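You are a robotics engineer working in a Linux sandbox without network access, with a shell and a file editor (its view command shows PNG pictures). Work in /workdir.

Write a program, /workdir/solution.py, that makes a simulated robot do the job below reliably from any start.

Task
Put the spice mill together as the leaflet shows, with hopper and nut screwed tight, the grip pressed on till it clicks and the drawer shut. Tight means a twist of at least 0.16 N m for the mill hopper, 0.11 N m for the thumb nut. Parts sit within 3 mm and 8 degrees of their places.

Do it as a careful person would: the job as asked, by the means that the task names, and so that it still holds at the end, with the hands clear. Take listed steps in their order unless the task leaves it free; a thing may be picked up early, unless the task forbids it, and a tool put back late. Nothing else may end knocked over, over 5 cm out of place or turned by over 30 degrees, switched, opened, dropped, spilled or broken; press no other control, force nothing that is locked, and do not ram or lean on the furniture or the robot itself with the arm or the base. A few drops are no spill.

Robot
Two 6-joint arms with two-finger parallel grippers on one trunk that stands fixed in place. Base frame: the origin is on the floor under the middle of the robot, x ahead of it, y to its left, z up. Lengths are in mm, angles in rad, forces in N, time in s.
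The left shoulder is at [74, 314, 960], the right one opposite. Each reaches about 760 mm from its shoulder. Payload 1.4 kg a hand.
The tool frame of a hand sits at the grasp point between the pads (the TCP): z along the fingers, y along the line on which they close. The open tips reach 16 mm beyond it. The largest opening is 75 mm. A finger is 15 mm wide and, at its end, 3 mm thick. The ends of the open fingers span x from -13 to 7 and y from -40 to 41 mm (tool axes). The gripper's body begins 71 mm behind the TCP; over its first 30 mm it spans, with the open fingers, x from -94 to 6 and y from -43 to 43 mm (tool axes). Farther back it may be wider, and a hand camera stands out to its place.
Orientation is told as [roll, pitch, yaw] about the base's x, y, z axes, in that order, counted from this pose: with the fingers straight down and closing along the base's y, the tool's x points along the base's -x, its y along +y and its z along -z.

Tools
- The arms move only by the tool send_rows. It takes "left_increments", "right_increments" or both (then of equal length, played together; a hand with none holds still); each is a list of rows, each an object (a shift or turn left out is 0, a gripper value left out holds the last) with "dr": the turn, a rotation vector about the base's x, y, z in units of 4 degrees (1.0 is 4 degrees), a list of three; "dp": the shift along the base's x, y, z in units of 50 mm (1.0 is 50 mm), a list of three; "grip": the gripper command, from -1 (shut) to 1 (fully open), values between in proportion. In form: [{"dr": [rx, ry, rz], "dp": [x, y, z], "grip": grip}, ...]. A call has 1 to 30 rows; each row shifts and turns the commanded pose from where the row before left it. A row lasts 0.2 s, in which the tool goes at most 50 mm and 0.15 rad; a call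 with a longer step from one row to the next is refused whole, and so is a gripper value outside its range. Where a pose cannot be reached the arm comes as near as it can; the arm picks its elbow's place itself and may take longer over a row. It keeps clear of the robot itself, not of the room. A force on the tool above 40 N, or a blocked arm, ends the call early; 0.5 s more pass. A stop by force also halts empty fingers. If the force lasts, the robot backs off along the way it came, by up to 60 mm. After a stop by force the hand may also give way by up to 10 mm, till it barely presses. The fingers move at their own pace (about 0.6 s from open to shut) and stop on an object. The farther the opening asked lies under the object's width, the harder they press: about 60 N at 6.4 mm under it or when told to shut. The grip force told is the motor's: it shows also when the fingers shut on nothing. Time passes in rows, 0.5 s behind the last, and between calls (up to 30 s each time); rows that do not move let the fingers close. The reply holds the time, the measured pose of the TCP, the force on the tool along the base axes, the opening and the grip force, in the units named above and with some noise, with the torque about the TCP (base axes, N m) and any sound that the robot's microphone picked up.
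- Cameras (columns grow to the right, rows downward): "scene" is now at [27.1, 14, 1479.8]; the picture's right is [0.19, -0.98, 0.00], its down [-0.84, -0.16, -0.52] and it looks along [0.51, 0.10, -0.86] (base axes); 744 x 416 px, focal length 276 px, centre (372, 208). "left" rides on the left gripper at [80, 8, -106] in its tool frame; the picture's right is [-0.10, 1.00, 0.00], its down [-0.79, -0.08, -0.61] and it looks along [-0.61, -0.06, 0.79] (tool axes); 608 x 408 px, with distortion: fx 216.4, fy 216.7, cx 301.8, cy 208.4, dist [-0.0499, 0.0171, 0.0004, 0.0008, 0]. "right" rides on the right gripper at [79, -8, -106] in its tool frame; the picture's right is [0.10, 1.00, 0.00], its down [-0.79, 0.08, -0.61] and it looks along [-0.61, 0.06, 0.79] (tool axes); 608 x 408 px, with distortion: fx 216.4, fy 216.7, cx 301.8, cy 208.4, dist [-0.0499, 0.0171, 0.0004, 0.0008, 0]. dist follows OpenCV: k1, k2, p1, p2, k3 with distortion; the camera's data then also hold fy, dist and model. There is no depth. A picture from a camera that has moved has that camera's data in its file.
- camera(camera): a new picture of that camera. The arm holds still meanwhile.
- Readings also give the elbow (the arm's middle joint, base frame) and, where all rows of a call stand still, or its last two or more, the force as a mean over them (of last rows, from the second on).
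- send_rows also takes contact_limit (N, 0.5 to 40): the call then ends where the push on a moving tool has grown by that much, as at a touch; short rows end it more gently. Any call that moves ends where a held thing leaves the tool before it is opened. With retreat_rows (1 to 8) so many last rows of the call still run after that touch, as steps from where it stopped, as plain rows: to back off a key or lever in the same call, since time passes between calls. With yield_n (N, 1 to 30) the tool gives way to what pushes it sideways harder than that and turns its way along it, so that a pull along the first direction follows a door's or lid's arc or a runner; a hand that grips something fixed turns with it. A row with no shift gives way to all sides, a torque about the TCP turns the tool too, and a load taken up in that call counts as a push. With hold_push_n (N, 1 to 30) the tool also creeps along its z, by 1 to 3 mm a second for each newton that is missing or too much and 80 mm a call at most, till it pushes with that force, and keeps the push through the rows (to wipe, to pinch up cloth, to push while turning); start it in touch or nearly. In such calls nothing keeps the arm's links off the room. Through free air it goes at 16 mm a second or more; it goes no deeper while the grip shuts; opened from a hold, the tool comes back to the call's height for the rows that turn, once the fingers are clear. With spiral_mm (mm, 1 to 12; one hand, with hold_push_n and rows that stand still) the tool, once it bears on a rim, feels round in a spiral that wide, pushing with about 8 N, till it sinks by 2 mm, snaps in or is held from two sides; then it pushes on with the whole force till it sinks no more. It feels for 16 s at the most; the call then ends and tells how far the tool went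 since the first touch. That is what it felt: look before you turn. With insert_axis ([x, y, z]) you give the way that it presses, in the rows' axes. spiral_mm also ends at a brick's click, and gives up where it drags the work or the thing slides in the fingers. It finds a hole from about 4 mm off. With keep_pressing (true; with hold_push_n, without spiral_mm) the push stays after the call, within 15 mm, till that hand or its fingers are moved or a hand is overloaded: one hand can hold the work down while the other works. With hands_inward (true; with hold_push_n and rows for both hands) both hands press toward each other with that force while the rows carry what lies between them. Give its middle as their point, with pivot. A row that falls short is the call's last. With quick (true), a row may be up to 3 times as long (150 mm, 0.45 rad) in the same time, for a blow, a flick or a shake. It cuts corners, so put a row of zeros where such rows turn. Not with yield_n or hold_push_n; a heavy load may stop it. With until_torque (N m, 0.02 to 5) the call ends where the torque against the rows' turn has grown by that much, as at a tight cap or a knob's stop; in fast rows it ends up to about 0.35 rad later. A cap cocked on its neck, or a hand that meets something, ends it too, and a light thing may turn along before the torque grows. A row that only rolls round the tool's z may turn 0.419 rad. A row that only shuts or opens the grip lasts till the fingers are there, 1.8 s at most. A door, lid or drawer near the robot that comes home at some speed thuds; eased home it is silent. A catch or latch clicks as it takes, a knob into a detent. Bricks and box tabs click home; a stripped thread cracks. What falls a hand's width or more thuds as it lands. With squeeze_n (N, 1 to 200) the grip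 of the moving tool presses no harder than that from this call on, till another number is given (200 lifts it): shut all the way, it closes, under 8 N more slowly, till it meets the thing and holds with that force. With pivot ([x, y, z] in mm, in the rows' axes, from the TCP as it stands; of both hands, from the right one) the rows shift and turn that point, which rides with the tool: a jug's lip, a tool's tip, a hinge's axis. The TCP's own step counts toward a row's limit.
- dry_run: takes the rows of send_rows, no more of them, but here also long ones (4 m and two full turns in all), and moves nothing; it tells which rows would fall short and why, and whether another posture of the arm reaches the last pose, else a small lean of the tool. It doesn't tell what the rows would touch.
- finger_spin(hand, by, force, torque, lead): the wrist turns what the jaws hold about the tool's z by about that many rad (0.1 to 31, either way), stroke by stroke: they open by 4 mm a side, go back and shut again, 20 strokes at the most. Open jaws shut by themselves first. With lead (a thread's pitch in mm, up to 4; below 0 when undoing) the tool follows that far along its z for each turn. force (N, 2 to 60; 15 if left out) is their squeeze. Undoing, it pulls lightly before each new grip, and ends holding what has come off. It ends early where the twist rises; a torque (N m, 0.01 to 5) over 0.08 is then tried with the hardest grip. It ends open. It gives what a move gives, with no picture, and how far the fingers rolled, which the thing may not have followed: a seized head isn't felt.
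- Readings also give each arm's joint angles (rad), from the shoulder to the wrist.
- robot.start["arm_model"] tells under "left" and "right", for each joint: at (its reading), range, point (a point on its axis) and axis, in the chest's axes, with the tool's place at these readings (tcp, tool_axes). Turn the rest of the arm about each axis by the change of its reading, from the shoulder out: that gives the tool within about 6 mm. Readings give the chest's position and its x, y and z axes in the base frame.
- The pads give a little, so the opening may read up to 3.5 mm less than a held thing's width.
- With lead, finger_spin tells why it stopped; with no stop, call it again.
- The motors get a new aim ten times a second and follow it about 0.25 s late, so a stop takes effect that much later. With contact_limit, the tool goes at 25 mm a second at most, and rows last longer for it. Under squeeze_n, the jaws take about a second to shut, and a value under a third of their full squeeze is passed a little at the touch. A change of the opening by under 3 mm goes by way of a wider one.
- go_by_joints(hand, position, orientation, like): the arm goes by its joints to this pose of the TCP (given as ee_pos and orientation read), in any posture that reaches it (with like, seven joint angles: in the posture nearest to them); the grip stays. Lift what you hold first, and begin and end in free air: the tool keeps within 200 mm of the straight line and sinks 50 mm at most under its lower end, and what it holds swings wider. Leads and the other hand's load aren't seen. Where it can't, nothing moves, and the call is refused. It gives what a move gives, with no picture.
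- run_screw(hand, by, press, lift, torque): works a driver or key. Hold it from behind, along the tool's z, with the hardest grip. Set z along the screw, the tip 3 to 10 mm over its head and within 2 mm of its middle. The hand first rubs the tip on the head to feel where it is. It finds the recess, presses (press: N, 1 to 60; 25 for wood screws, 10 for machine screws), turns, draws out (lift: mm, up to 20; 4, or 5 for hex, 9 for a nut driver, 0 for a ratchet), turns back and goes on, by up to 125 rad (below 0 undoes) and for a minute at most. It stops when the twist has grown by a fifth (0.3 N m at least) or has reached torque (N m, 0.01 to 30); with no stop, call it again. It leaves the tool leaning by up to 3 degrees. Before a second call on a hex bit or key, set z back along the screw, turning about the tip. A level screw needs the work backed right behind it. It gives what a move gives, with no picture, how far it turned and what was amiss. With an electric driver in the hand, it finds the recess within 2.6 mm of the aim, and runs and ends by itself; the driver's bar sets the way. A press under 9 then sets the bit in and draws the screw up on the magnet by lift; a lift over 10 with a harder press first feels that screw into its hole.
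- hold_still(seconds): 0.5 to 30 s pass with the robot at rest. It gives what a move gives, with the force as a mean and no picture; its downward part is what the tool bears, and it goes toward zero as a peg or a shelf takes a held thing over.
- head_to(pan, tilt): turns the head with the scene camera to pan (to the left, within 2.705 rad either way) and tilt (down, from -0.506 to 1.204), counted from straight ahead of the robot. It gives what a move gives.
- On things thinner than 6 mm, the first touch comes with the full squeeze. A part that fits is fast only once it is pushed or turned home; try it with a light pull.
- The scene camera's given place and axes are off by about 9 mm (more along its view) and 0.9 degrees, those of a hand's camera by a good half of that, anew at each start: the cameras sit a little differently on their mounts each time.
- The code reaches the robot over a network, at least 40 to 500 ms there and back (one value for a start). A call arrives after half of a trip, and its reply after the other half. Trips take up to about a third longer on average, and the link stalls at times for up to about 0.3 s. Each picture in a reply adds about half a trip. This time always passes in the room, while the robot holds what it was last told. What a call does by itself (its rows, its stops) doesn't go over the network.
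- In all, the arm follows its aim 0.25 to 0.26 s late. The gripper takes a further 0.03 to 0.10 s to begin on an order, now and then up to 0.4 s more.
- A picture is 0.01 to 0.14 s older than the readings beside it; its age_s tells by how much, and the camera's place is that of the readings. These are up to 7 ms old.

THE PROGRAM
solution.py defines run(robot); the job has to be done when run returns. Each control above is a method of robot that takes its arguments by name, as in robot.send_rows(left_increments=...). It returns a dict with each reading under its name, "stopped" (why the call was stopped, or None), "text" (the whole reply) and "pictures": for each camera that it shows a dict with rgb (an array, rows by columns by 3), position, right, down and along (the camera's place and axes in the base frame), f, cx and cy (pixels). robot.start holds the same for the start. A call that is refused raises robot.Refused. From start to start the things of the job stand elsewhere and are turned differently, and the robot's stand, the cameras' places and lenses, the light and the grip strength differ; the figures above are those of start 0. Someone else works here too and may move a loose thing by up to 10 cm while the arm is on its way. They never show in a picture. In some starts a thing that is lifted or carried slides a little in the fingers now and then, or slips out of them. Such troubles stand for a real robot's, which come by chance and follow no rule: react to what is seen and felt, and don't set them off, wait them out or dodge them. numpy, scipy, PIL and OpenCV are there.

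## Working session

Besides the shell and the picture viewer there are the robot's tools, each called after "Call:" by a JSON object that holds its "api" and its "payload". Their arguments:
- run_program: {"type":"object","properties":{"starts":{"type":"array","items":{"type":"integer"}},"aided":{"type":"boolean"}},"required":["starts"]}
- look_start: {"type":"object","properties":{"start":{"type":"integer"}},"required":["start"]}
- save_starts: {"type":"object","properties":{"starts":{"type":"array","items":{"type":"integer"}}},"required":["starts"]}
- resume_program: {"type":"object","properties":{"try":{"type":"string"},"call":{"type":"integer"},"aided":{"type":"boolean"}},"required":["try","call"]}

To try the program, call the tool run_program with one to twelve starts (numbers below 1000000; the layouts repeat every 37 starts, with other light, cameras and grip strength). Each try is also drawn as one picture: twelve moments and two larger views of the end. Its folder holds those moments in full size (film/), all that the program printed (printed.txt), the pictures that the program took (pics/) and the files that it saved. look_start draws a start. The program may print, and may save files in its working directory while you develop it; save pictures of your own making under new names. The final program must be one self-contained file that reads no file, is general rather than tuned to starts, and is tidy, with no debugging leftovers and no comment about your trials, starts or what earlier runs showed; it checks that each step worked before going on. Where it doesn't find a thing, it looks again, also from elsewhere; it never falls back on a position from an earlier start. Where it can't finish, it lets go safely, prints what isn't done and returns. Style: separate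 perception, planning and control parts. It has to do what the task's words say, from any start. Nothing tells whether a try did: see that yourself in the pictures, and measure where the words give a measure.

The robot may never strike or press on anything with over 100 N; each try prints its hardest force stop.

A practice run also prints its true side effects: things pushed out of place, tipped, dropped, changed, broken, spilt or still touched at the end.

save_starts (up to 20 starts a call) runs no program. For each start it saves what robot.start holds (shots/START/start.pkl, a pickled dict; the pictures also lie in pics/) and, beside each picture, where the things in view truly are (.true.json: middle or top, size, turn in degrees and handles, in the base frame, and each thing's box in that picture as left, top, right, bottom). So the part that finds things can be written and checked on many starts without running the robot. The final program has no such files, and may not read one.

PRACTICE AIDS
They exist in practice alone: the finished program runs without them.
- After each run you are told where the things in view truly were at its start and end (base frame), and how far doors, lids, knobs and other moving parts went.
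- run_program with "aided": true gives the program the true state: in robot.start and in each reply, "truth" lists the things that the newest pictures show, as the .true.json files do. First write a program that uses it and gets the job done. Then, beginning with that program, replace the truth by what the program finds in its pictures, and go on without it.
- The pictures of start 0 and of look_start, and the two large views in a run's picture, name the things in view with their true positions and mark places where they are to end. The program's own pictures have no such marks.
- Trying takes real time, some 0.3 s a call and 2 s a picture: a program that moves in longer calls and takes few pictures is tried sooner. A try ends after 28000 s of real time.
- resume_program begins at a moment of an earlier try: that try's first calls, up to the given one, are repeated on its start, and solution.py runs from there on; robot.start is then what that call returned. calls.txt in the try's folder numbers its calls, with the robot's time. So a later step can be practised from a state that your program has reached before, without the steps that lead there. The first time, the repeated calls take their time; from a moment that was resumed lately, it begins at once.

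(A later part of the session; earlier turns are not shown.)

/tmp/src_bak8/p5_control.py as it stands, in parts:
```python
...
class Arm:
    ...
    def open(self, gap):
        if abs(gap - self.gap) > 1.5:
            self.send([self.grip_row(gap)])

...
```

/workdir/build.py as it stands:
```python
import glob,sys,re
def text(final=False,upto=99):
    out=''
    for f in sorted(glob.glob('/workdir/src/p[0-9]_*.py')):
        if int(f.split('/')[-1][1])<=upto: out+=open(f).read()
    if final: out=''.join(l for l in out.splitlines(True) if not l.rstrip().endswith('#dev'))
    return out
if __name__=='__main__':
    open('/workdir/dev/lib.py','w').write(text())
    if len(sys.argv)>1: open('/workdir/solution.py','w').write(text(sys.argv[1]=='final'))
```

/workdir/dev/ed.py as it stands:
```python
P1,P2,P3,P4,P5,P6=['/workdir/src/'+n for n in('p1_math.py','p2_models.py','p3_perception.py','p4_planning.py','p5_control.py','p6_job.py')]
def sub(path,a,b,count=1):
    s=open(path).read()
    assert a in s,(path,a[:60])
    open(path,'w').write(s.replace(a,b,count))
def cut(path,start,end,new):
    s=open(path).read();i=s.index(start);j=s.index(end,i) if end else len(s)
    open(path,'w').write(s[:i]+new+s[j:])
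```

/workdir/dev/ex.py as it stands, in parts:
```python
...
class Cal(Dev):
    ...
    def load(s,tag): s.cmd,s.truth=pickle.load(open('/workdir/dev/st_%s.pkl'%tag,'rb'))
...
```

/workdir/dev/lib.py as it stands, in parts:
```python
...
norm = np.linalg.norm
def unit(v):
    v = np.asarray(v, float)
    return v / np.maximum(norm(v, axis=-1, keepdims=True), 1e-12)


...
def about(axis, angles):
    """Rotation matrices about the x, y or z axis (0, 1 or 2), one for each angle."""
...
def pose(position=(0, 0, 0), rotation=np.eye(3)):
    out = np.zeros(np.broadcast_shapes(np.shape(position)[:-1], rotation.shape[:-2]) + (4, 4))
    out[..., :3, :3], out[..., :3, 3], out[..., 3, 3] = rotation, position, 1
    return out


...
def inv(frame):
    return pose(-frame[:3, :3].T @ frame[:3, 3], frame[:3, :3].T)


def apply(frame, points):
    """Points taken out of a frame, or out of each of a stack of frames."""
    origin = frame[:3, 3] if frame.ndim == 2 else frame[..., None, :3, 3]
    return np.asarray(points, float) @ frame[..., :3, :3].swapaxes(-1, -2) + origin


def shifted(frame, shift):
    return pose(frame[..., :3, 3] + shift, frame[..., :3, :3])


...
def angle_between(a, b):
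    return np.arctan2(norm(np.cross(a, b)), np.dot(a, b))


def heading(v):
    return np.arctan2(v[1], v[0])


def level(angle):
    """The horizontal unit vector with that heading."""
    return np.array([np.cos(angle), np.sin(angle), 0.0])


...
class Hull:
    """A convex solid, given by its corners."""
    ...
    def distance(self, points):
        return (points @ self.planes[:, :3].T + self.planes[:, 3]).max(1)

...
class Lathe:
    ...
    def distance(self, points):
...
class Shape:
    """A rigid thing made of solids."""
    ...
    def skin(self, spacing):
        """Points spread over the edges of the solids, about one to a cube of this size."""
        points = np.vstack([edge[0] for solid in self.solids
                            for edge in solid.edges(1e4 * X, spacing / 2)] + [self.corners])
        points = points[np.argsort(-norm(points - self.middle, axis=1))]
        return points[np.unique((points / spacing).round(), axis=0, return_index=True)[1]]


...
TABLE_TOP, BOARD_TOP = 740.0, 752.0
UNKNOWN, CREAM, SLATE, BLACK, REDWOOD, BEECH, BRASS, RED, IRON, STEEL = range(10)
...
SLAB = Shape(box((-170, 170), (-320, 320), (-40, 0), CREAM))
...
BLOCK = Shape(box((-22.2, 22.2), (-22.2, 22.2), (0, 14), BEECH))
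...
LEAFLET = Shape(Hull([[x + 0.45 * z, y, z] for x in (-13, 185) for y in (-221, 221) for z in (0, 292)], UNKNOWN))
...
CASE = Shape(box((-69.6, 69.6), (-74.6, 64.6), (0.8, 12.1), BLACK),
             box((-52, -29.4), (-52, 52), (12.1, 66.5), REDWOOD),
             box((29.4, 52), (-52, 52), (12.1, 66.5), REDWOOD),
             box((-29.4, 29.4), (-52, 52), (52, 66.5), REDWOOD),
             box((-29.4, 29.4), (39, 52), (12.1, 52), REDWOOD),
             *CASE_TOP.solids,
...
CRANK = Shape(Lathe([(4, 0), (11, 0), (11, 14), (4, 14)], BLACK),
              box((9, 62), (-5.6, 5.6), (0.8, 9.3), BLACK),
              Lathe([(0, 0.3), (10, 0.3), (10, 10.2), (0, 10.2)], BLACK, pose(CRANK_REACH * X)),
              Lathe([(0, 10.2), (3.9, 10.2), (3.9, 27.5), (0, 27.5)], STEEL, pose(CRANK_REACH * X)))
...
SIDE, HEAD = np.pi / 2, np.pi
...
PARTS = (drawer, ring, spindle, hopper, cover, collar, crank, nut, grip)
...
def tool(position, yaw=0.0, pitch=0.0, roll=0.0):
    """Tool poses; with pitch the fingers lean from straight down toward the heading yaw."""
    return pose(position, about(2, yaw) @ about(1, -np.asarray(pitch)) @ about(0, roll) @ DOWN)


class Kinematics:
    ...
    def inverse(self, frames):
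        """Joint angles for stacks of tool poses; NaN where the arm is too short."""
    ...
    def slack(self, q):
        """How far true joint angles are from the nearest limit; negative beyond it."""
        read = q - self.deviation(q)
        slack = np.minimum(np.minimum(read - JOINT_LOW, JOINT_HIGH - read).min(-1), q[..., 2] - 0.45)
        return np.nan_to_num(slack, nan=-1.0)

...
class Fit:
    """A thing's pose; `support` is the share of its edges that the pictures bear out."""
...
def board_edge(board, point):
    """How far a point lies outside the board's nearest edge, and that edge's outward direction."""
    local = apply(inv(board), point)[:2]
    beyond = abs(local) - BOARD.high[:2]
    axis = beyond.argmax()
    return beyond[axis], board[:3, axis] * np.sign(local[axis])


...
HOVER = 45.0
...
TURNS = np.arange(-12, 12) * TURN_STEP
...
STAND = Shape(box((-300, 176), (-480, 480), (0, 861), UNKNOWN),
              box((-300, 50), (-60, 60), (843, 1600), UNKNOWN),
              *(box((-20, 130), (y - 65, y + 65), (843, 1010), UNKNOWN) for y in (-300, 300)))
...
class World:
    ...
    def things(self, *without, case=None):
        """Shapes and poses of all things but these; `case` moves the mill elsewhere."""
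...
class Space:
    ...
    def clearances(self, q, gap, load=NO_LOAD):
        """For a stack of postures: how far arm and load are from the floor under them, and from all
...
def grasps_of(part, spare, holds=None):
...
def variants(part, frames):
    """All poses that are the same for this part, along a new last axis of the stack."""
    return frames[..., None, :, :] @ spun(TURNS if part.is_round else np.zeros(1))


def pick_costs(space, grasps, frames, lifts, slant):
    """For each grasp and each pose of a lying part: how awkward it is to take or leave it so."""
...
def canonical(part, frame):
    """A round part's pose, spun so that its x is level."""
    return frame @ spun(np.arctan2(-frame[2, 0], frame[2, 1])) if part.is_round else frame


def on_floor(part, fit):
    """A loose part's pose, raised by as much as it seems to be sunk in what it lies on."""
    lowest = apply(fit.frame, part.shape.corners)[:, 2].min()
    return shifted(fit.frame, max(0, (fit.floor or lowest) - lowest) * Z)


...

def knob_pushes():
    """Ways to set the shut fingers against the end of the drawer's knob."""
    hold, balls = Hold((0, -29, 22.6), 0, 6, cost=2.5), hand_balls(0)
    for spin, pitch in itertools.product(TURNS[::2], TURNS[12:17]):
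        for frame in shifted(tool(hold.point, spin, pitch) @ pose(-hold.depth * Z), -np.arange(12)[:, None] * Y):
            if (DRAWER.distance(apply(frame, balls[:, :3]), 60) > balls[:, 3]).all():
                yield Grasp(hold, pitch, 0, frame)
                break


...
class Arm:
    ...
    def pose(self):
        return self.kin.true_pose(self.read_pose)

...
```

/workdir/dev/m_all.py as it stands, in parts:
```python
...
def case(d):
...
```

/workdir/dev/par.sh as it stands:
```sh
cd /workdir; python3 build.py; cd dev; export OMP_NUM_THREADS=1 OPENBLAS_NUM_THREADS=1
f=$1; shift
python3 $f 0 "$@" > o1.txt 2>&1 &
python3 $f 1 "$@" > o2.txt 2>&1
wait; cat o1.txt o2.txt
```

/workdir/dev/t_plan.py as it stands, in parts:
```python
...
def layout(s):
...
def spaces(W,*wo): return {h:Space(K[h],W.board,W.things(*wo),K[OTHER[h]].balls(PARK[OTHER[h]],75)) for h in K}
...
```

```bash
cd /workdir/dev; cat > t_drop.py <<'E'
"""t_drop.py shard N : can a part that has fallen or was moved be taken?  Saves the bad scenes."""
from t_plan import *
import sys,lib,pickle
CARDBODY=Shape(Hull([[x,y,z] for y in(-213,213) for x,z in((0,0),(152,262),(200,0))],CREAM))
def make(s,k,lx,F,floor):
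    W=layout(s);p=PARTS[k];W.leaflets=[pose([lx,0,-12])]
    for o in PARTS[:k]: del W.loose[o];W.mounted[o]=o.seat
    if F is not None: W.loose[p]=Fit(F,floor=floor)
    return W,p
def scene(rng):
  while True:
    s=int(rng.integers(37));k=int(rng.integers(9));lx=rng.uniform(208,229)
    W,p=make(s,k,lx,None,None);F=W.loose.pop(p).frame;c=apply(F,p.shape.middle)
    if rng.random()<0.3:
        if p is spindle or F[2,2]<0.99: continue
        c=c+rng.uniform(50,100)*level(rng.uniform(0,6.3));R=F[:3,:3];kind='moved'
    else:
        c=c+rng.random()**1.5*(W.case[:3,3]-c)+rng.normal(0,35,3);kind='fell'
        roll=rng.choice((0,)*(p is not spindle)+p.rolls*(p is not drawer));R=about(2,rng.uniform(0,6.3))@about(0,roll)
    b,_=board_edge(W.board,c);floor=752 if b<0 else 740
    F=pose(c-R@p.shape.middle,R);F[2,3]+=floor-apply(F,p.shape.corners)[:,2].min()
    pts=apply(F,p.shape.skin(8));L=apply(inv(W.board),c)
    if b>0 and SLAB.distance(apply(inv(W.board),pts),5).min()<0: continue
    if L[0]<-195 or L[1]<-460: continue
    th=[t for t in W.things() if t[0] is not lib.LEAFLET]+[(STAND,np.eye(4)),(CARDBODY,W.board@W.leaflets[0])]
    if all(sh.distance(apply(inv(f),pts),25).min()>2 for sh,f in th): return (s,k,lx,F,floor),kind
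def pickable(W,p):
    for spare in (9,4.5):
        G=grasps_of(p,spare);st=variants(p,canonical(p,W.loose[p].frame));S=spaces(W,p)
        if any(np.isfinite(pick_costs(sp,G,st,(0,15,45),0.75)).any() for sp in S.values()): return 1
    near=[o for o,f in W.loose.items() if o not in(p,spindle) and norm(apply(f.frame,o.shape.middle)-apply(W.loose[p].frame,p.shape.middle))<130]
    S=spaces(W,p,*near)
    return 2*bool(near and any(np.isfinite(pick_costs(sp,G,st,(0,15,45),0.75)).any() for sp in S.values()))
def tell(sc,kind=''):
    W,p=make(*sc);c=apply(sc[3],p.shape.middle)
    return '%s L%d %s tilt %.0f board %s base %s case %s'%(kind,sc[0],p.name,np.degrees(angle_between(sc[3][:3,2],Z)),apply(inv(W.board),c)[:2].round(),c.round(),apply(inv(W.case),c)[:2].round())
if __name__=='__main__':
    shard=int(sys.argv[1]);N=int(sys.argv[2]);rng=np.random.default_rng(shard+int(os.environ.get('SEED',0)));bad=[];t=time.time();hard=0
    for n in range(N):
        sc,kind=scene(rng);r=pickable(*make(*sc));hard+=r==2
        if not r: bad.append((sc,kind));print(tell(sc,kind),flush=True)
    pickle.dump(bad,open(f'bad{shard}.pkl','wb'));print('bad',len(bad),'needs clearing',hard,'of',N,'%.0fs'%(time.time()-t))
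E
bash par.sh t_drop.py 500
```

```text
fell L30 grip tilt 78 board [ 148. -126.] base [608. -60. 765.] case [126.  98.]
fell L21 ring burr tilt 90 board [192. 246.] base [652. 383. 761.] case [-246.  142.]
fell L35 collar tilt 90 board [189. 222.] base [580. 283. 755.] case [-222.  140.]
fell L20 grip tilt 78 board [-190.  -40.] base [270. -44. 753.] case [  40. -240.]
fell L9 grip tilt 78 board [  57. -166.] base [ 446. -170.  765.] case [ 31. -92.]
fell L10 spindle tilt 96 board [ 98. 125.] base [522.  85. 761.] case [-125.   48.]
fell L7 hopper tilt 90 board [ 66. 113.] base [490. 144. 781.] case [-113.   16.]
bad 7 needs clearing 1 of 500 66s
moved L2 crank tilt 0 board [ 144. -107.] base [ 608. -183.  766.] case [109.  90.]
fell L20 ring burr tilt 180 board [83. 99.] base [543.  95. 764.] case [-99.  33.]
fell L21 spindle tilt 96 board [ 92. 124.] base [552. 261. 761.] case [-124.   42.]
fell L26 ring burr tilt 180 board [ 82. 110.] base [471. 248. 764.] case [-110.   31.]
bad 4 needs clearing 0 of 500 62s
```

```bash
cd /workdir/dev; cat > t_1040.py <<'E'
from t_drop import *
def why(W,p,spare=4.5):
  S=spaces(W,p);st=variants(p,canonical(p,on_floor(p,W.loose[p])))
  for h,s in S.items():
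    rows=[]
    for g in grasps_of(p,spare):
      T=st@g.frame;pitch=np.arctan2(-T[:,2,0],-T[:,2,2]);ok=(pitch>-1)&(pitch<1.4)&(abs(T[:,2,1])<0.9)
      if not ok.any(): continue
      q=s.kin.inverse(T[ok]);sl=s.kin.slack(q);r=sl>-0.15
      if not r.any(): continue
      fl,fr=s.clearances(q[r],g.gap)
      for a in zip(pitch[ok][r],T[ok][r][:,2,1],sl[r],fl,fr): rows.append((min(a[3]+0.5,a[4]-1,(a[2]-0.04)*50),g.hold.point,np.round(a,2)))
    rows.sort(key=lambda r:-r[0])
    print(h);[print('  ',r[1:]) for r in rows[:5]]
def sc1040(roll,tilt=0.05):
    R=about(2,np.radians(152))@about(1,-tilt)@about(0,roll);F=pose(np.array([578,-111,760.])-R@CRANK.middle,R)
    return (1040%37,6,215,F,752)
if __name__=='__main__':
  for roll in (SIDE,-SIDE):
    sc=sc1040(roll);W,p=make(*sc);print(tell(sc),'pin',apply(sc[3],[70,0,27]).round(),'hub',apply(sc[3],[0,0,7]).round(),pickable(W,p));why(W,p)
E
python3 t_1040.py; python3 - <<'E'
import cv2,numpy as np
ims=[cv2.imread('/workdir/runs/042_start1040/pics/%s.png'%n) for n in('300_right','306_right','280_right')]
cr=[cv2.resize(ims[0][40:180,160:340],None,fx=3,fy=3,interpolation=cv2.INTER_CUBIC),cv2.resize(ims[1][50:190,210:390],None,fx=3,fy=3,interpolation=cv2.INTER_CUBIC)]
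cv2.imwrite('/workdir/v/a.png',(np.hstack(cr)*1.5).clip(0,255))
E
```

```text
 L4 crank tilt 90 board [ 154. -142.] base [ 578. -111.  760.] case [142. 104.] pin [553. -83. 762.] hub [ 605. -133.  758.] 1
left
   ((35, 0, 5), array([  0.74,   0.  ,   0.06,   5.83, -10.52]))
   ((35, 0, 5), array([  1.  ,   0.  ,   0.69, -20.77, -17.76]))
right
   ((70.0, 0, 20), array([ 0.26,  0.05,  0.11,  8.06, 10.06]))
   ((35, 0, 5), array([ 0.47,  0.  ,  0.52,  6.24, -6.39]))
   ((35, 0, 5), array([-0.21, -0.  , -0.14,  7.28,  3.09]))
   ((35, 0, 5), array([  0.74,   0.  ,   0.86,   5.83, -10.52]))
   ((35, 0, 5), array([  1.  ,   0.  ,   0.73, -20.77, -17.76]))
 L4 crank tilt 90 board [ 154. -142.] base [ 578. -111.  760.] case [142. 104.] pin [ 540. -106.  762.] hub [ 612. -121.  758.] 0
left
   ((35, 0, 5), array([  0.74,  -0.  ,   0.15,   5.83, -21.39]))
   ((35, 0, 5), array([  1.  ,  -0.  ,   0.72, -20.77, -23.07]))
right
   ((35, 0, 5), array([-0.21,  0.  , -0.12,  7.28, -3.66]))
   ((70.0, 0, 20), array([  0.79,   0.05,   0.96,   7.05, -17.35]))
   ((35, 0, 5), array([  0.47,  -0.  ,   0.36,   6.24, -19.21]))
   ((35, 0, 5), array([  0.74,  -0.  ,   0.74,   5.83, -21.39]))
   ((35, 0, 5), array([  1.  ,  -0.  ,   0.72, -20.77, -23.07]))[ WARN:0@0.083] global loadsave.cpp:1063 imwrite_ Unsupported depth image for selected encoder is fallbacked to CV_8U.
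```

View /workdir/v/a.png

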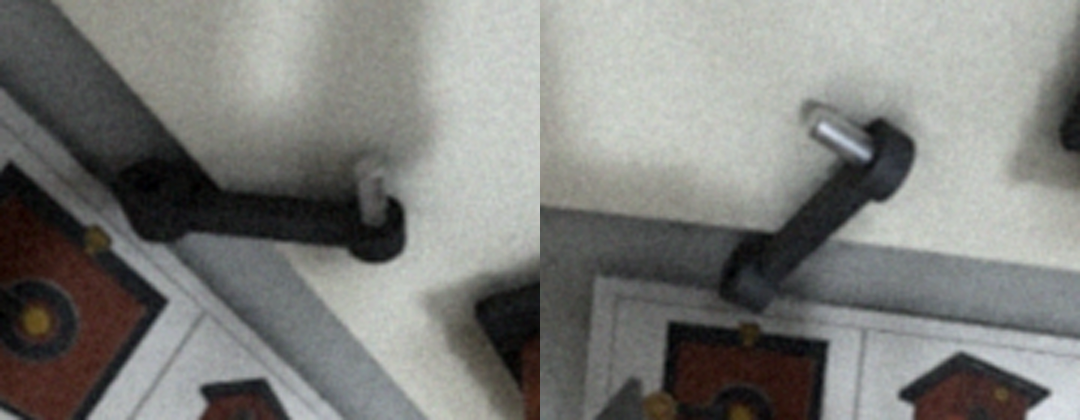

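```bash
cd /workdir/dev; cat > t_bad.py <<'E'
from t_1040 import *
bad=[(sc1040(-SIDE),'1040')]+pickle.load(open('bad0.pkl','rb'))+pickle.load(open('bad1.pkl','rb'))
if __name__=='__main__':
  for sc,kind in bad:
    W,p=make(*sc);print(tell(sc,kind))
    G=grasps_of(p,4.5);st=variants(p,canonical(p,W.loose[p].frame));others=[o for o in W.loose if o not in(p,spindle)]
    def ok(S): return [h for h,sp in S.items() if np.isfinite(pick_costs(sp,G,st,(0,15,45),0.75)).any()]
    S=spaces(W,p,*others);r={'loose':ok(S)}
    for name,shape in(('leaflet',LEAFLET),('block',BLOCK),('case',CASE)):
        S=spaces(W,p,*others)
        for s in S.values(): s.things=[t for t in s.things if t[0] is not shape]
        r[name]=ok(S)
    S=spaces(W,p,*W.loose);r['spindle']=ok(S)
    print('    free without:',{k:v for k,v in r.items() if v})
E
python3 t_bad.py
```

```text
1040 L4 crank tilt 90 board [ 154. -142.] base [ 578. -111.  760.] case [142. 104.]
    free without: {'loose': ['right'], 'leaflet': ['right'], 'block': ['right'], 'case': ['left', 'right'], 'spindle': ['right']}
fell L30 grip tilt 78 board [ 148. -126.] base [608. -60. 765.] case [126.  98.]
    free without: {}
fell L21 ring burr tilt 90 board [192. 246.] base [652. 383. 761.] case [-246.  142.]
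    free without: {'loose': ['left'], 'leaflet': ['left'], 'block': ['left'], 'case': ['left'], 'spindle': ['left']}
fell L35 collar tilt 90 board [189. 222.] base [580. 283. 755.] case [-222.  140.]
    free without: {}
fell L20 grip tilt 78 board [-190.  -40.] base [270. -44. 753.] case [  40. -240.]
    free without: {}
fell L9 grip tilt 78 board [  57. -166.] base [ 446. -170.  765.] case [ 31. -92.]
    free without: {'case': ['right']}
fell L10 spindle tilt 96 board [ 98. 125.] base [522.  85. 761.] case [-125.   48.]
    free without: {'block': ['left']}
fell L7 hopper tilt 90 board [ 66. 113.] base [490. 144. 781.] case [-113.   16.]
    free without: {'block': ['left'], 'case': ['left', 'right']}
moved L2 crank tilt 0 board [ 144. -107.] base [ 608. -183.  766.] case [109.  90.]
    free without: {'case': ['right']}
fell L20 ring burr tilt 180 board [83. 99.] base [543.  95. 764.] case [-99.  33.]
    free without: {'case': ['left', 'right'], 'spindle': ['left']}
fell L21 spindle tilt 96 board [ 92. 124.] base [552. 261. 761.] case [-124.   42.]
    free without: {'block': ['left']}
fell L26 ring burr tilt 180 board [ 82. 110.] base [471. 248. 764.] case [-110.   31.]
    free without: {'case': ['left'], 'spindle': ['left']}
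```

```bash
cd /workdir; ls runs/042_start1039/pics/*.png | xargs -n1 basename | sed 's/.png//' | tr '\n' ' '; echo; grep -c . runs/042_start1039/calls.txt; grep -v "send_rows$\|camera$" runs/042_start1039/calls.txt | head; cat runs/042_start1039/pics/060_scene.json 2>/dev/null | head -c 600; cat dev/mon.py; awk '$4=="camera"{printf "%s@%s ",$1,$2}' runs/042_start1039/calls.txt
```

```text
000_left 000_right 000_scene 004_scene 007_left 011_left 014_left 019_left 023_left 028_right 032_right 036_right 040_right 043_right 049_left 051_left 055_right 058_right 060_scene 061_scene 065_left 073_left 075_left 088_right 104_right 116_scene 119_left 128_left 136_left 143_scene 146_left 156_left 160_left 164_scene 168_left 178_left 185_left 190_scene 193_left 202_left 244_scene 247_left 257_left 266_left 270_scene 274_right 285_right 291_right 295_scene 299_left 311_left 321_left 326_scene 330_left 341_left 344_left 351_left 356_left 358_right 447_scene 450_right 460_right 465_right 470_right 475_right 477_right 484_right 
437
{"position": [21.2, 15.4, 1474.8], "right": [0.2237, -0.9747, 0.0], "down": [-0.8681, -0.1993, -0.4546], "along": [0.443, 0.1017, -0.8907], "f": 324.2, "cx": 372.0, "cy": 208.0, "age_s": 0.029}import sys,glob,cv2,numpy as np
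run,a,b,cols,size=sys.argv[1],int(sys.argv[2]),int(sys.argv[3]),int(sys.argv[4]),int(sys.argv[5])
fs=[f for f in sorted(glob.glob(f'/workdir/runs/{run}/pics/*.png'))]
ims=[]
for f in fs:
    n=f.split('/')[-1]
    if a<=int(n.split('_')[0])<=b and ('scene' not in n or len(sys.argv)>6):
        im=cv2.resize(cv2.imread(f),(size,size*2//3),interpolation=cv2.INTER_AREA);cv2.putText(im,n[:-4],(3,13),0,0.45,(0,255,255),1);ims.append(im)
while len(ims)%cols: ims.append(np.zeros_like(ims[0]))
cv2.imwrite('/workdir/v/a.png',np.vstack([np.hstack(ims[i:i+cols]) for i in range(0,len(ims),cols)]))
3@7.9 5@16.4 8@21.8 11@26.3 14@33.0 17@39.4 20@51.5 23@56.5 26@62.6 29@69.2 32@74.2 35@84.9 37@87.4 40@94.7 42@97.1 44@101.0 45@131.1 48@140.0 55@150.7 57@152.5 67@176.9 81@204.5 91@222.2 94@229.1 102@244.3 109@253.8 115@263.7 118@270.4 127@282.5 131@286.9 134@293.2 138@300.6 147@311.2 154@318.5 158@325.6 161@331.7 169@343.2 207@436.8 210@442.0 220@454.1 228@462.8 232@470.4 236@480.7 247@494.0 252@499.8 256@508.4 260@521.2 271@538.8 281@558.4 285@567.0 289@577.2 300@592.5 303@595.3 309@600.5 314@605.2 316@610.4 398@881.2 401@888.3 411@902.6 416@907.7 421@912.8 426@918.3 428@920.3 434@928.4 
```

```bash
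cd /workdir/dev; python3 mon.py 042_start1039 61 116 3 600 scene
```

```text
(no output)
```

View /workdir/v/a.png

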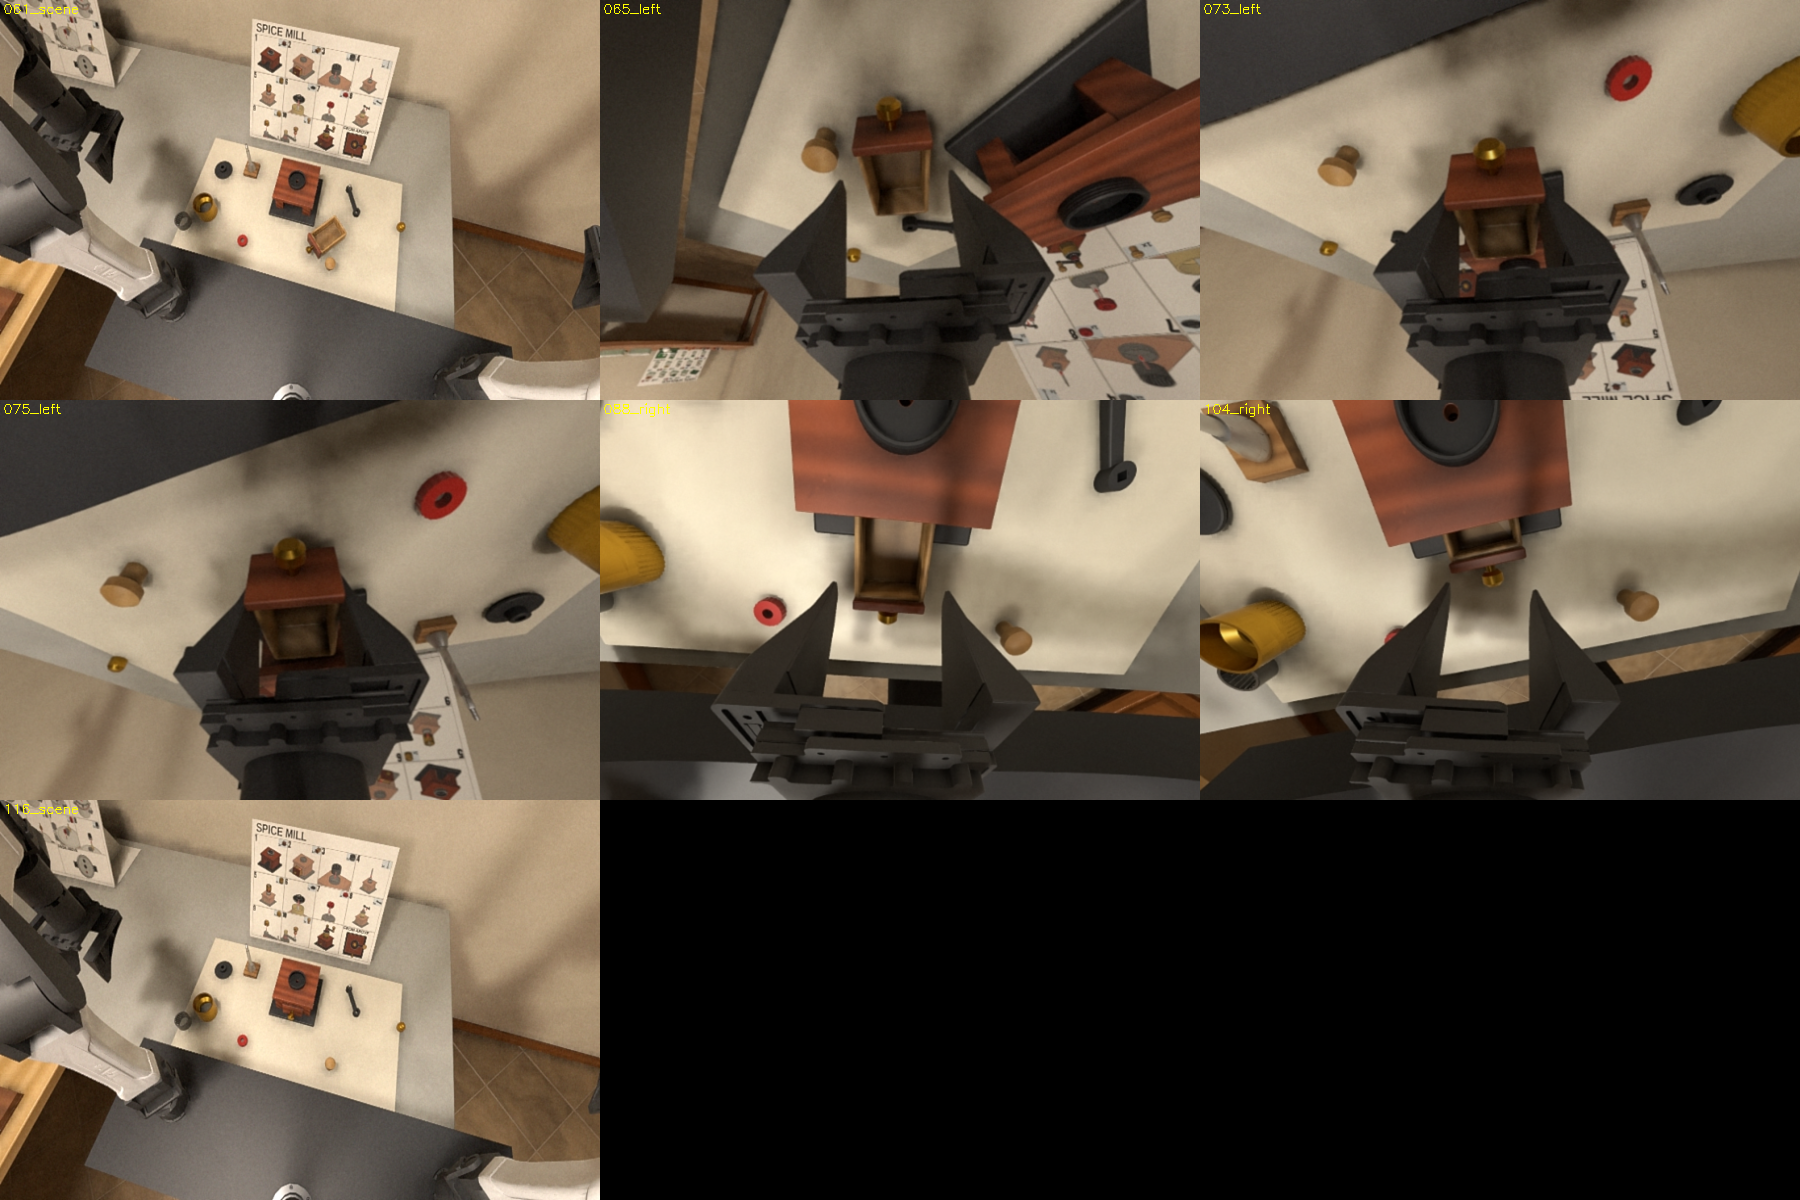

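```bash
cd /workdir/dev; python3 mon.py 042_start1039 119 185 4 450 scene; sed -n 94,135p ../runs/042_start1039/calls.txt | tr '\n' ';'
```

```text
94 229.1 s camera;95 230.8 s send_rows;96 232.8 s send_rows;97 234.7 s send_rows;98 235.9 s send_rows;99 237.3 s send_rows;100 243.2 s send_rows;101 244.2 s send_rows;102 244.3 s camera;103 246.0 s send_rows;104 246.8 s send_rows;105 248.7 s send_rows;106 250.0 s send_rows;107 252.8 s send_rows;108 253.8 s send_rows;109 253.8 s camera;110 255.6 s send_rows;111 256.7 s send_rows;112 258.1 s send_rows;113 259.3 s send_rows;114 263.6 s send_rows;115 263.7 s camera;116 266.1 s send_rows;117 270.4 s send_rows;118 270.4 s camera;119 271.8 s send_rows;120 273.9 s send_rows;121 274.7 s send_rows;122 276.2 s send_rows;123 277.5 s send_rows;124 279.5 s send_rows;125 281.5 s send_rows;126 282.4 s send_rows;127 282.5 s camera;128 284.1 s send_rows;129 285.5 s send_rows;130 286.9 s send_rows;131 286.9 s camera;132 288.3 s send_rows;133 293.1 s send_rows;134 293.2 s camera;135 295.6 s send_rows;
```

View /workdir/v/a.png

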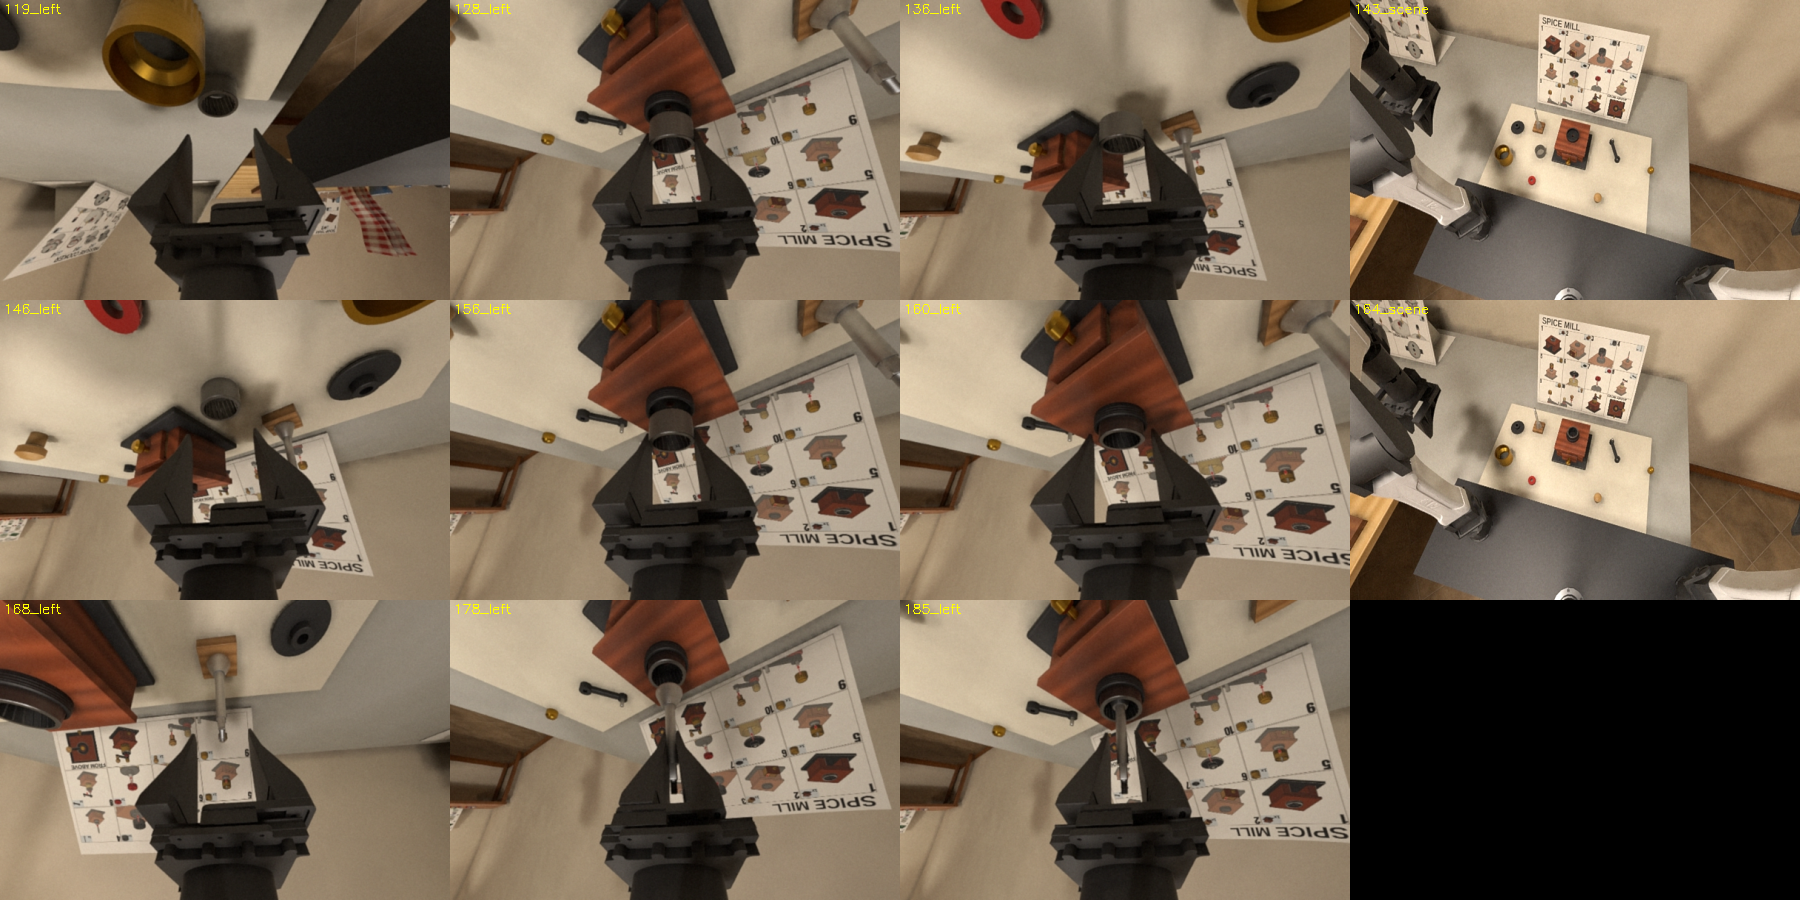

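```bash
cd /workdir; cp -r src /tmp/src_bak11; cat dev/spy.py | sed -n 1,200p | grep -n "def fault" -A28; grep -n "def tumble" -A32 dev/spy.py; grep -n "def move" -A8 dev/spy.py; grep -n "def setback" -A10 dev/spy.py; grep -n "^[A-Z]*=\|^[A-Z]* =\|START" dev/spy.py
```

```text
70:def fault(j,arm,end):
71-    global injected,dice,victim
72-    if dice is None: dice=np.random.default_rng();victim=FAULTS[dice.integers(len(FAULTS))]
73-    if injected or arm.part.name!=victim: return
74-    injected=True;c=j.world.case[:3,3];T=end.copy()
75-    T[:2,3]=(c+G['unit']((arm.pose[:3,3]-c)*[1,1,0])*dice.uniform(25,60))[:2];T[2,3]=max(T[2,3]+arm.part.entry+30,752+225)
76-    j.carry(arm,T);arm.send([arm.grip_row(60)]);log('INJECTED DROP at %s'%(T[:3,3]-c).round())
77-    arm.part,arm.sag=None,arm.bare_sag
78-    raise G['Setback']('injected drop of the '+victim)
79-TUMBLES=['crank','crank','crank','crank','drawer','drawer','spindle','cover','hopper','grip','thumb nut','ring burr'];tumbled=False;victim2=0
80-def tumble(j,arm):
81-    global tumbled,victim2
82-    if victim2==0: victim2=TUMBLES[np.random.default_rng().integers(len(TUMBLES))];log('VICTIM %s'%victim2)
83-    if tumbled or arm.part.name!=victim2: return
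84-    tumbled=True;P=arm.held_pose;mid=G['apply'](P,arm.part.shape.middle);rng=np.random.default_rng()
85-    from scipy.spatial.transform import Rotation as R
86-    axes=[P[:3,0] if victim2=='crank' else P[:3,1] if victim2=='drawer' else arm.pose[:3,1]]
87-    for ang in (1.35,1.1,0.9):
88-        for s in rng.permutation([-1,1]):
89-            for h in (45,70,100):
90-                M=G['pose'](np.r_[mid[:2],752+h],R.from_rotvec(axes[0]*ang*s).as_matrix())@G['pose'](-mid)
91-                F=M@arm.pose;q=arm.kin.inverse(F)
92-                if arm.kin.slack(q)<0.05: continue
93-                fl,fr=j.mover.space(arm).clearances(q[None],75)
94-                if not(fl[0]>10 and fr[0]>10) or G['apply'](M@P,arm.part.shape.corners)[:,2].min()<765: continue
95-                if not j.mover.reach(arm,F,None): continue
96-                name=arm.part.name;j.observer.last_seen[arm.part]=arm.pose[:3,3]
97-                arm.send([arm.grip_row(75)]);log('INJECTED TUMBLE %s ang %.2f h %d'%(name,ang*s,h))
98-                arm.part,arm.sag=None,arm.bare_sag
80:def tumble(j,arm):
81-    global tumbled,victim2
82-    if victim2==0: victim2=TUMBLES[np.random.default_rng().integers(len(TUMBLES))];log('VICTIM %s'%victim2)
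83-    if tumbled or arm.part.name!=victim2: return
84-    tumbled=True;P=arm.held_pose;mid=G['apply'](P,arm.part.shape.middle);rng=np.random.default_rng()
85-    from scipy.spatial.transform import Rotation as R
86-    axes=[P[:3,0] if victim2=='crank' else P[:3,1] if victim2=='drawer' else arm.pose[:3,1]]
87-    for ang in (1.35,1.1,0.9):
88-        for s in rng.permutation([-1,1]):
89-            for h in (45,70,100):
90-                M=G['pose'](np.r_[mid[:2],752+h],R.from_rotvec(axes[0]*ang*s).as_matrix())@G['pose'](-mid)
91-                F=M@arm.pose;q=arm.kin.inverse(F)
92-                if arm.kin.slack(q)<0.05: continue
93-                fl,fr=j.mover.space(arm).clearances(q[None],75)
94-                if not(fl[0]>10 and fr[0]>10) or G['apply'](M@P,arm.part.shape.corners)[:,2].min()<765: continue
95-                if not j.mover.reach(arm,F,None): continue
96-                name=arm.part.name;j.observer.last_seen[arm.part]=arm.pose[:3,3]
97-                arm.send([arm.grip_row(75)]);log('INJECTED TUMBLE %s ang %.2f h %d'%(name,ang*s,h))
98-                arm.part,arm.sag=None,arm.bare_sag
99-                raise G['Setback']('injected tumble of the '+name)
100-    log('NO TUMBLE POSSIBLE')
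101-TUMBLES=[None]
102-def push(inward):
103-    a,b=[(7,0),(7,4),(10,0),(10,4),(13,4)][np.random.default_rng().integers(5)]
104-    log('PUSH %d in %d up; %s'%(a,b,lean()));return a*inward+b*np.array([0,0,1.])
105-def pushed(arm,before,inward):
106-    d=(arm.pose-before)[:3,3];log('pushed in %.1f side %.1f up %.1f F %s'%(d@inward,d@np.cross([0,0,1],inward),d[2],arm.reading('ft_force')))
107-def lean():
108-    c=truth.get('spice mill case')
109-    if not c: return ''
110-    yaw=np.radians(c['yaw']);ax=np.array(c['centre'][:2])+5*np.array([-np.sin(yaw),np.cos(yaw)])
111-    return 'lean '+' '.join('%s%s'%(k[-5:],(np.array(truth[k]['centre'][:2])-ax).round()) for k in('hopper cover','thrust collar','thumb nut','crank grip') if k in truth)+' z %s'%truth['crank grip']['centre'][2]
50:def move(m):
51-    T=m.start@m.grasp.frame
52-    log('MOVE %s %s %s hold %s pitch %.0f>%.0f gap %.0f cost %.1f to %s'%(m.part.name,m.arm,'mount' if m.mounts else 'ASIDE',m.grasp.hold.point,np.degrees(np.arctan2(-T[2,0],-T[2,2])),np.degrees(m.grasp.pitch),m.grasp.gap,m.cost,m.end[:3,3].round()))
53-def picked(W,a,miss): log('picked gap %.1f miss %s'%(a.gap,miss.round(1)))
54-def rel(a,A,B,p):
55-    c=a.pose[:3,1];h=G['unit'](np.cross(c,[0,0,1]));X=np.array([h,c,np.cross(h,c)]);s=G['step_between'](A,B,G['apply'](A,p.shape.middle))
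56-    return '%s %s'%((X@s[:3]).round(1),np.degrees(X@s[3:]).round(1))
57-def held(W,a,E,f,s):
58-    p=a.part;log('held %.2f %s; wide %.2f %s'%(f.score,rel(a,E,f.frame,p),s.score,rel(a,E,s.frame,p))+versus(W,p,f.frame)+' own tilt %.1f'%tilt(f.frame))
21:def setback(s):
22-    global setbacks
23-    setbacks+=1;log('SETBACK %s'%s)
24-    if setbacks>=SETBACKS: abort('setbacks')
25-def picture(body,cam,r):
26-    global n,last,calls
27-    note(r);n+=1;calls+=1;last=r['pictures'][cam]
28-def view(body,cam,v):
29-    W=job.world
30-    d=dict(pic=last,cam=cam,frame=v.frame,balls=v.balls,white=v.white,gap=body.arms[cam].gap if cam!='scene' else None,truth=dict(truth),
31-      board=W.board,case=W.case,table=None,turn=W.crank_turn,leaflets=W.leaflets,loose={p.name:(f.frame,f.floor,f.play) for p,f in W.loose.items()},mounted={p.name:f for p,f in W.mounted.items()},
3:G=None;job=None;truth={};n=0;now=0;calls=0;last=None;LOG=[]
5:NM={'drawer':'spice drawer','ring burr':'ring burr','spindle':'burr spindle','hopper':'mill hopper','cover':'hopper cover','collar':'thrust collar','crank':'mill crank','thumb nut':'thumb nut','grip':'crank grip'}
17:LIMIT=1500;SETBACKS=6;aborted=False;setbacks=0
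69:FAULTS=[None];injected=False;dice=None
79:TUMBLES=['crank','crank','crank','crank','drawer','drawer','spindle','cover','hopper','grip','thumb nut','ring burr'];tumbled=False;victim2=0
101:TUMBLES=[None]
```

```bash
cd /workdir/dev; python3 - <<'E'
from ed import *
sub(P4,'''def knob_pushes():''','''def slides(spaces, world, part, frame):
    """Shifts by which a part is free to slide without leaving the board, and how awkward it is to take
    it after each."""
    points, middle = apply(frame, part.shape.skin(8)), apply(frame, part.shape.middle)
    obstacles = world.things(part) + [(STAND, np.eye(4)), (SLAB, world.board)]
    grasps, outermost = grasps_of(part, 9), max(board_edge(world.board, middle)[0] + 5, -10)
    for angle, length in itertools.product(TURNS[::2], (30, 60)):
        shift = length * level(angle)
        path = points + np.linspace(0, 1, 7)[:, None, None] * shift
        gaps = np.array([shape.distance(apply(inv(place), path.reshape(-1, 3)), 10).reshape(len(path), -1).min(1)
                         for shape, place in obstacles])
        if (gaps > np.minimum(gaps[:, :1] - 1, 4)).all() and board_edge(world.board, middle + shift)[0] < outermost:
            ends = variants(part, canonical(part, shifted(frame, shift)))
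            cost = min(pick_costs(space, grasps, ends, (0, 15, HOVER), 0.75).min() for space in spaces.values())
            if cost < np.inf:
                yield shift, cost


def plan_sweep(spaces, without_part, world, part):
    """The arm that best pushes a part into the open with the flat of its shut fingers, and the tool's
    first and last pose for that."""
    frame, best = on_floor(part, world.loose[part]), (np.inf, None, None, None)
    points, middle = apply(frame, part.shape.skin(8)), apply(frame, part.shape.middle)
    floor = BOARD_TOP if min(board_edge(world.board, point)[0] for point in points) < 0 else TABLE_TOP
    back, side, skew, pitch, roll = np.array(list(itertools.product(
        (7, 13, 25), (-SIDE, SIDE), (-0.6, -0.3, 0, 0.3, 0.6), TURNS[11:16], (-0.6, -0.3, 0, 0.3, 0.6)))).T
    for shift, onward in slides(without_part, world, part, frame):
        way = unit(shift)
        touch = np.r_[middle[:2], floor + 10] + ((points - middle) @ way).min() * way
        firsts = tool(touch - back[:, None] * way, heading(way) + side + skew, pitch, roll) @ pose([5, 0, -10])
        lasts = shifted(firsts, shift + (back[:, None] - 4) * way)
        for arm in spaces:
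            costs = spaces[arm].costs(firsts, 0)
            for space, frames in ((spaces[arm], shifted(firsts, HOVER * Z)), (spaces[arm], shifted(firsts, 20 * Z)),
                                  (without_part[arm], (firsts + lasts) / 2), (without_part[arm], lasts)):
                free = np.isfinite(costs)
                costs[free] = np.maximum(costs[free], space.costs(frames[free], 0))
            costs += onward + 2 * abs(skew) + 2 * abs(roll) + back / 30
            index = costs.argmin()
            best = min(best, (costs[index], arm, firsts[index], lasts[index]), key=lambda option: option[0])
    return best[1:]


def knob_pushes():''')
E
cd ..; python3 build.py; cd dev; cat > t_sweep.py <<'E'
from t_bad import *
for sc,kind in bad[int(sys.argv[1])::2]:
    W,p=make(*sc);t=time.time();S=spaces(W,p)
    sl=[(round(np.degrees(heading(s))),round(norm(s))) for s,c in slides(S,W,p,W.loose[p].frame)]
    h,A,B=plan_sweep(spaces(W),S,W,p)
    print(tell(sc,kind),'%.1fs'%(time.time()-t))
    print('    ',sl if h is None else '%s %s > %s yaw %.0f pitch %.0f side %.2f'%(h,A[:3,3].round(),(B-A)[:3,3].round(),np.degrees(heading(-A[:3,0])),np.degrees(np.arctan2(-A[2,0],-A[2,2])),A[2,1]),flush=True)
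E
bash par.sh t_sweep.py
```

```text
1040 L4 crank tilt 90 board [ 154. -142.] base [ 578. -111.  760.] case [142. 104.] 1.0s
     right [571. -74. 770.] > [  0. -63.   0.] yaw -0 pitch 16 side 0.29
fell L21 ring burr tilt 90 board [192. 246.] base [652. 383. 761.] case [-246.  142.] 0.2s
     []
fell L20 grip tilt 78 board [-190.  -40.] base [270. -44. 753.] case [  40. -240.] 0.4s
     []
fell L10 spindle tilt 96 board [ 98. 125.] base [522.  85. 761.] case [-125.   48.] 0.6s
     []
moved L2 crank tilt 0 board [ 144. -107.] base [ 608. -183.  766.] case [109.  90.] 2.7s
     right [ 623. -149.  771.] > [-32. -55.   0.] yaw -47 pitch -18 side 0.55
fell L21 spindle tilt 96 board [ 92. 124.] base [552. 261. 761.] case [-124.   42.] 1.0s
     left [483. 256. 772.] > [69.  0.  0.] yaw 90 pitch -0 side 0.00
fell L30 grip tilt 78 board [ 148. -126.] base [608. -60. 765.] case [126.  98.] 1.3s
     right [599. -30. 768.] > [  0. -69.   0.] yaw -0 pitch 31 side 0.26
fell L35 collar tilt 90 board [189. 222.] base [580. 283. 755.] case [-222.  140.] 0.1s
     []
fell L9 grip tilt 78 board [  57. -166.] base [ 446. -170.  765.] case [ 31. -92.] 2.2s
     right [ 474. -138.  768.] > [-40. -70.   0.] yaw 116 pitch 30 side 0.00
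fell L7 hopper tilt 90 board [ 66. 113.] base [490. 144. 781.] case [-113.   16.] 0.3s
     left [542. 153. 768.] > [-81.   0.   0.] yaw -90 pitch 30 side 0.00
fell L20 ring burr tilt 180 board [83. 99.] base [543.  95. 764.] case [-99.  33.] 1.0s
     left [581. 101. 768.] > [-81.  -0.   0.] yaw -56 pitch 31 side 0.26
fell L26 ring burr tilt 180 board [ 82. 110.] base [471. 248. 764.] case [-110.   31.] 1.2s
     left [515. 255. 770.] > [-81.   0.   0.] yaw -73 pitch 15 side 0.00
```

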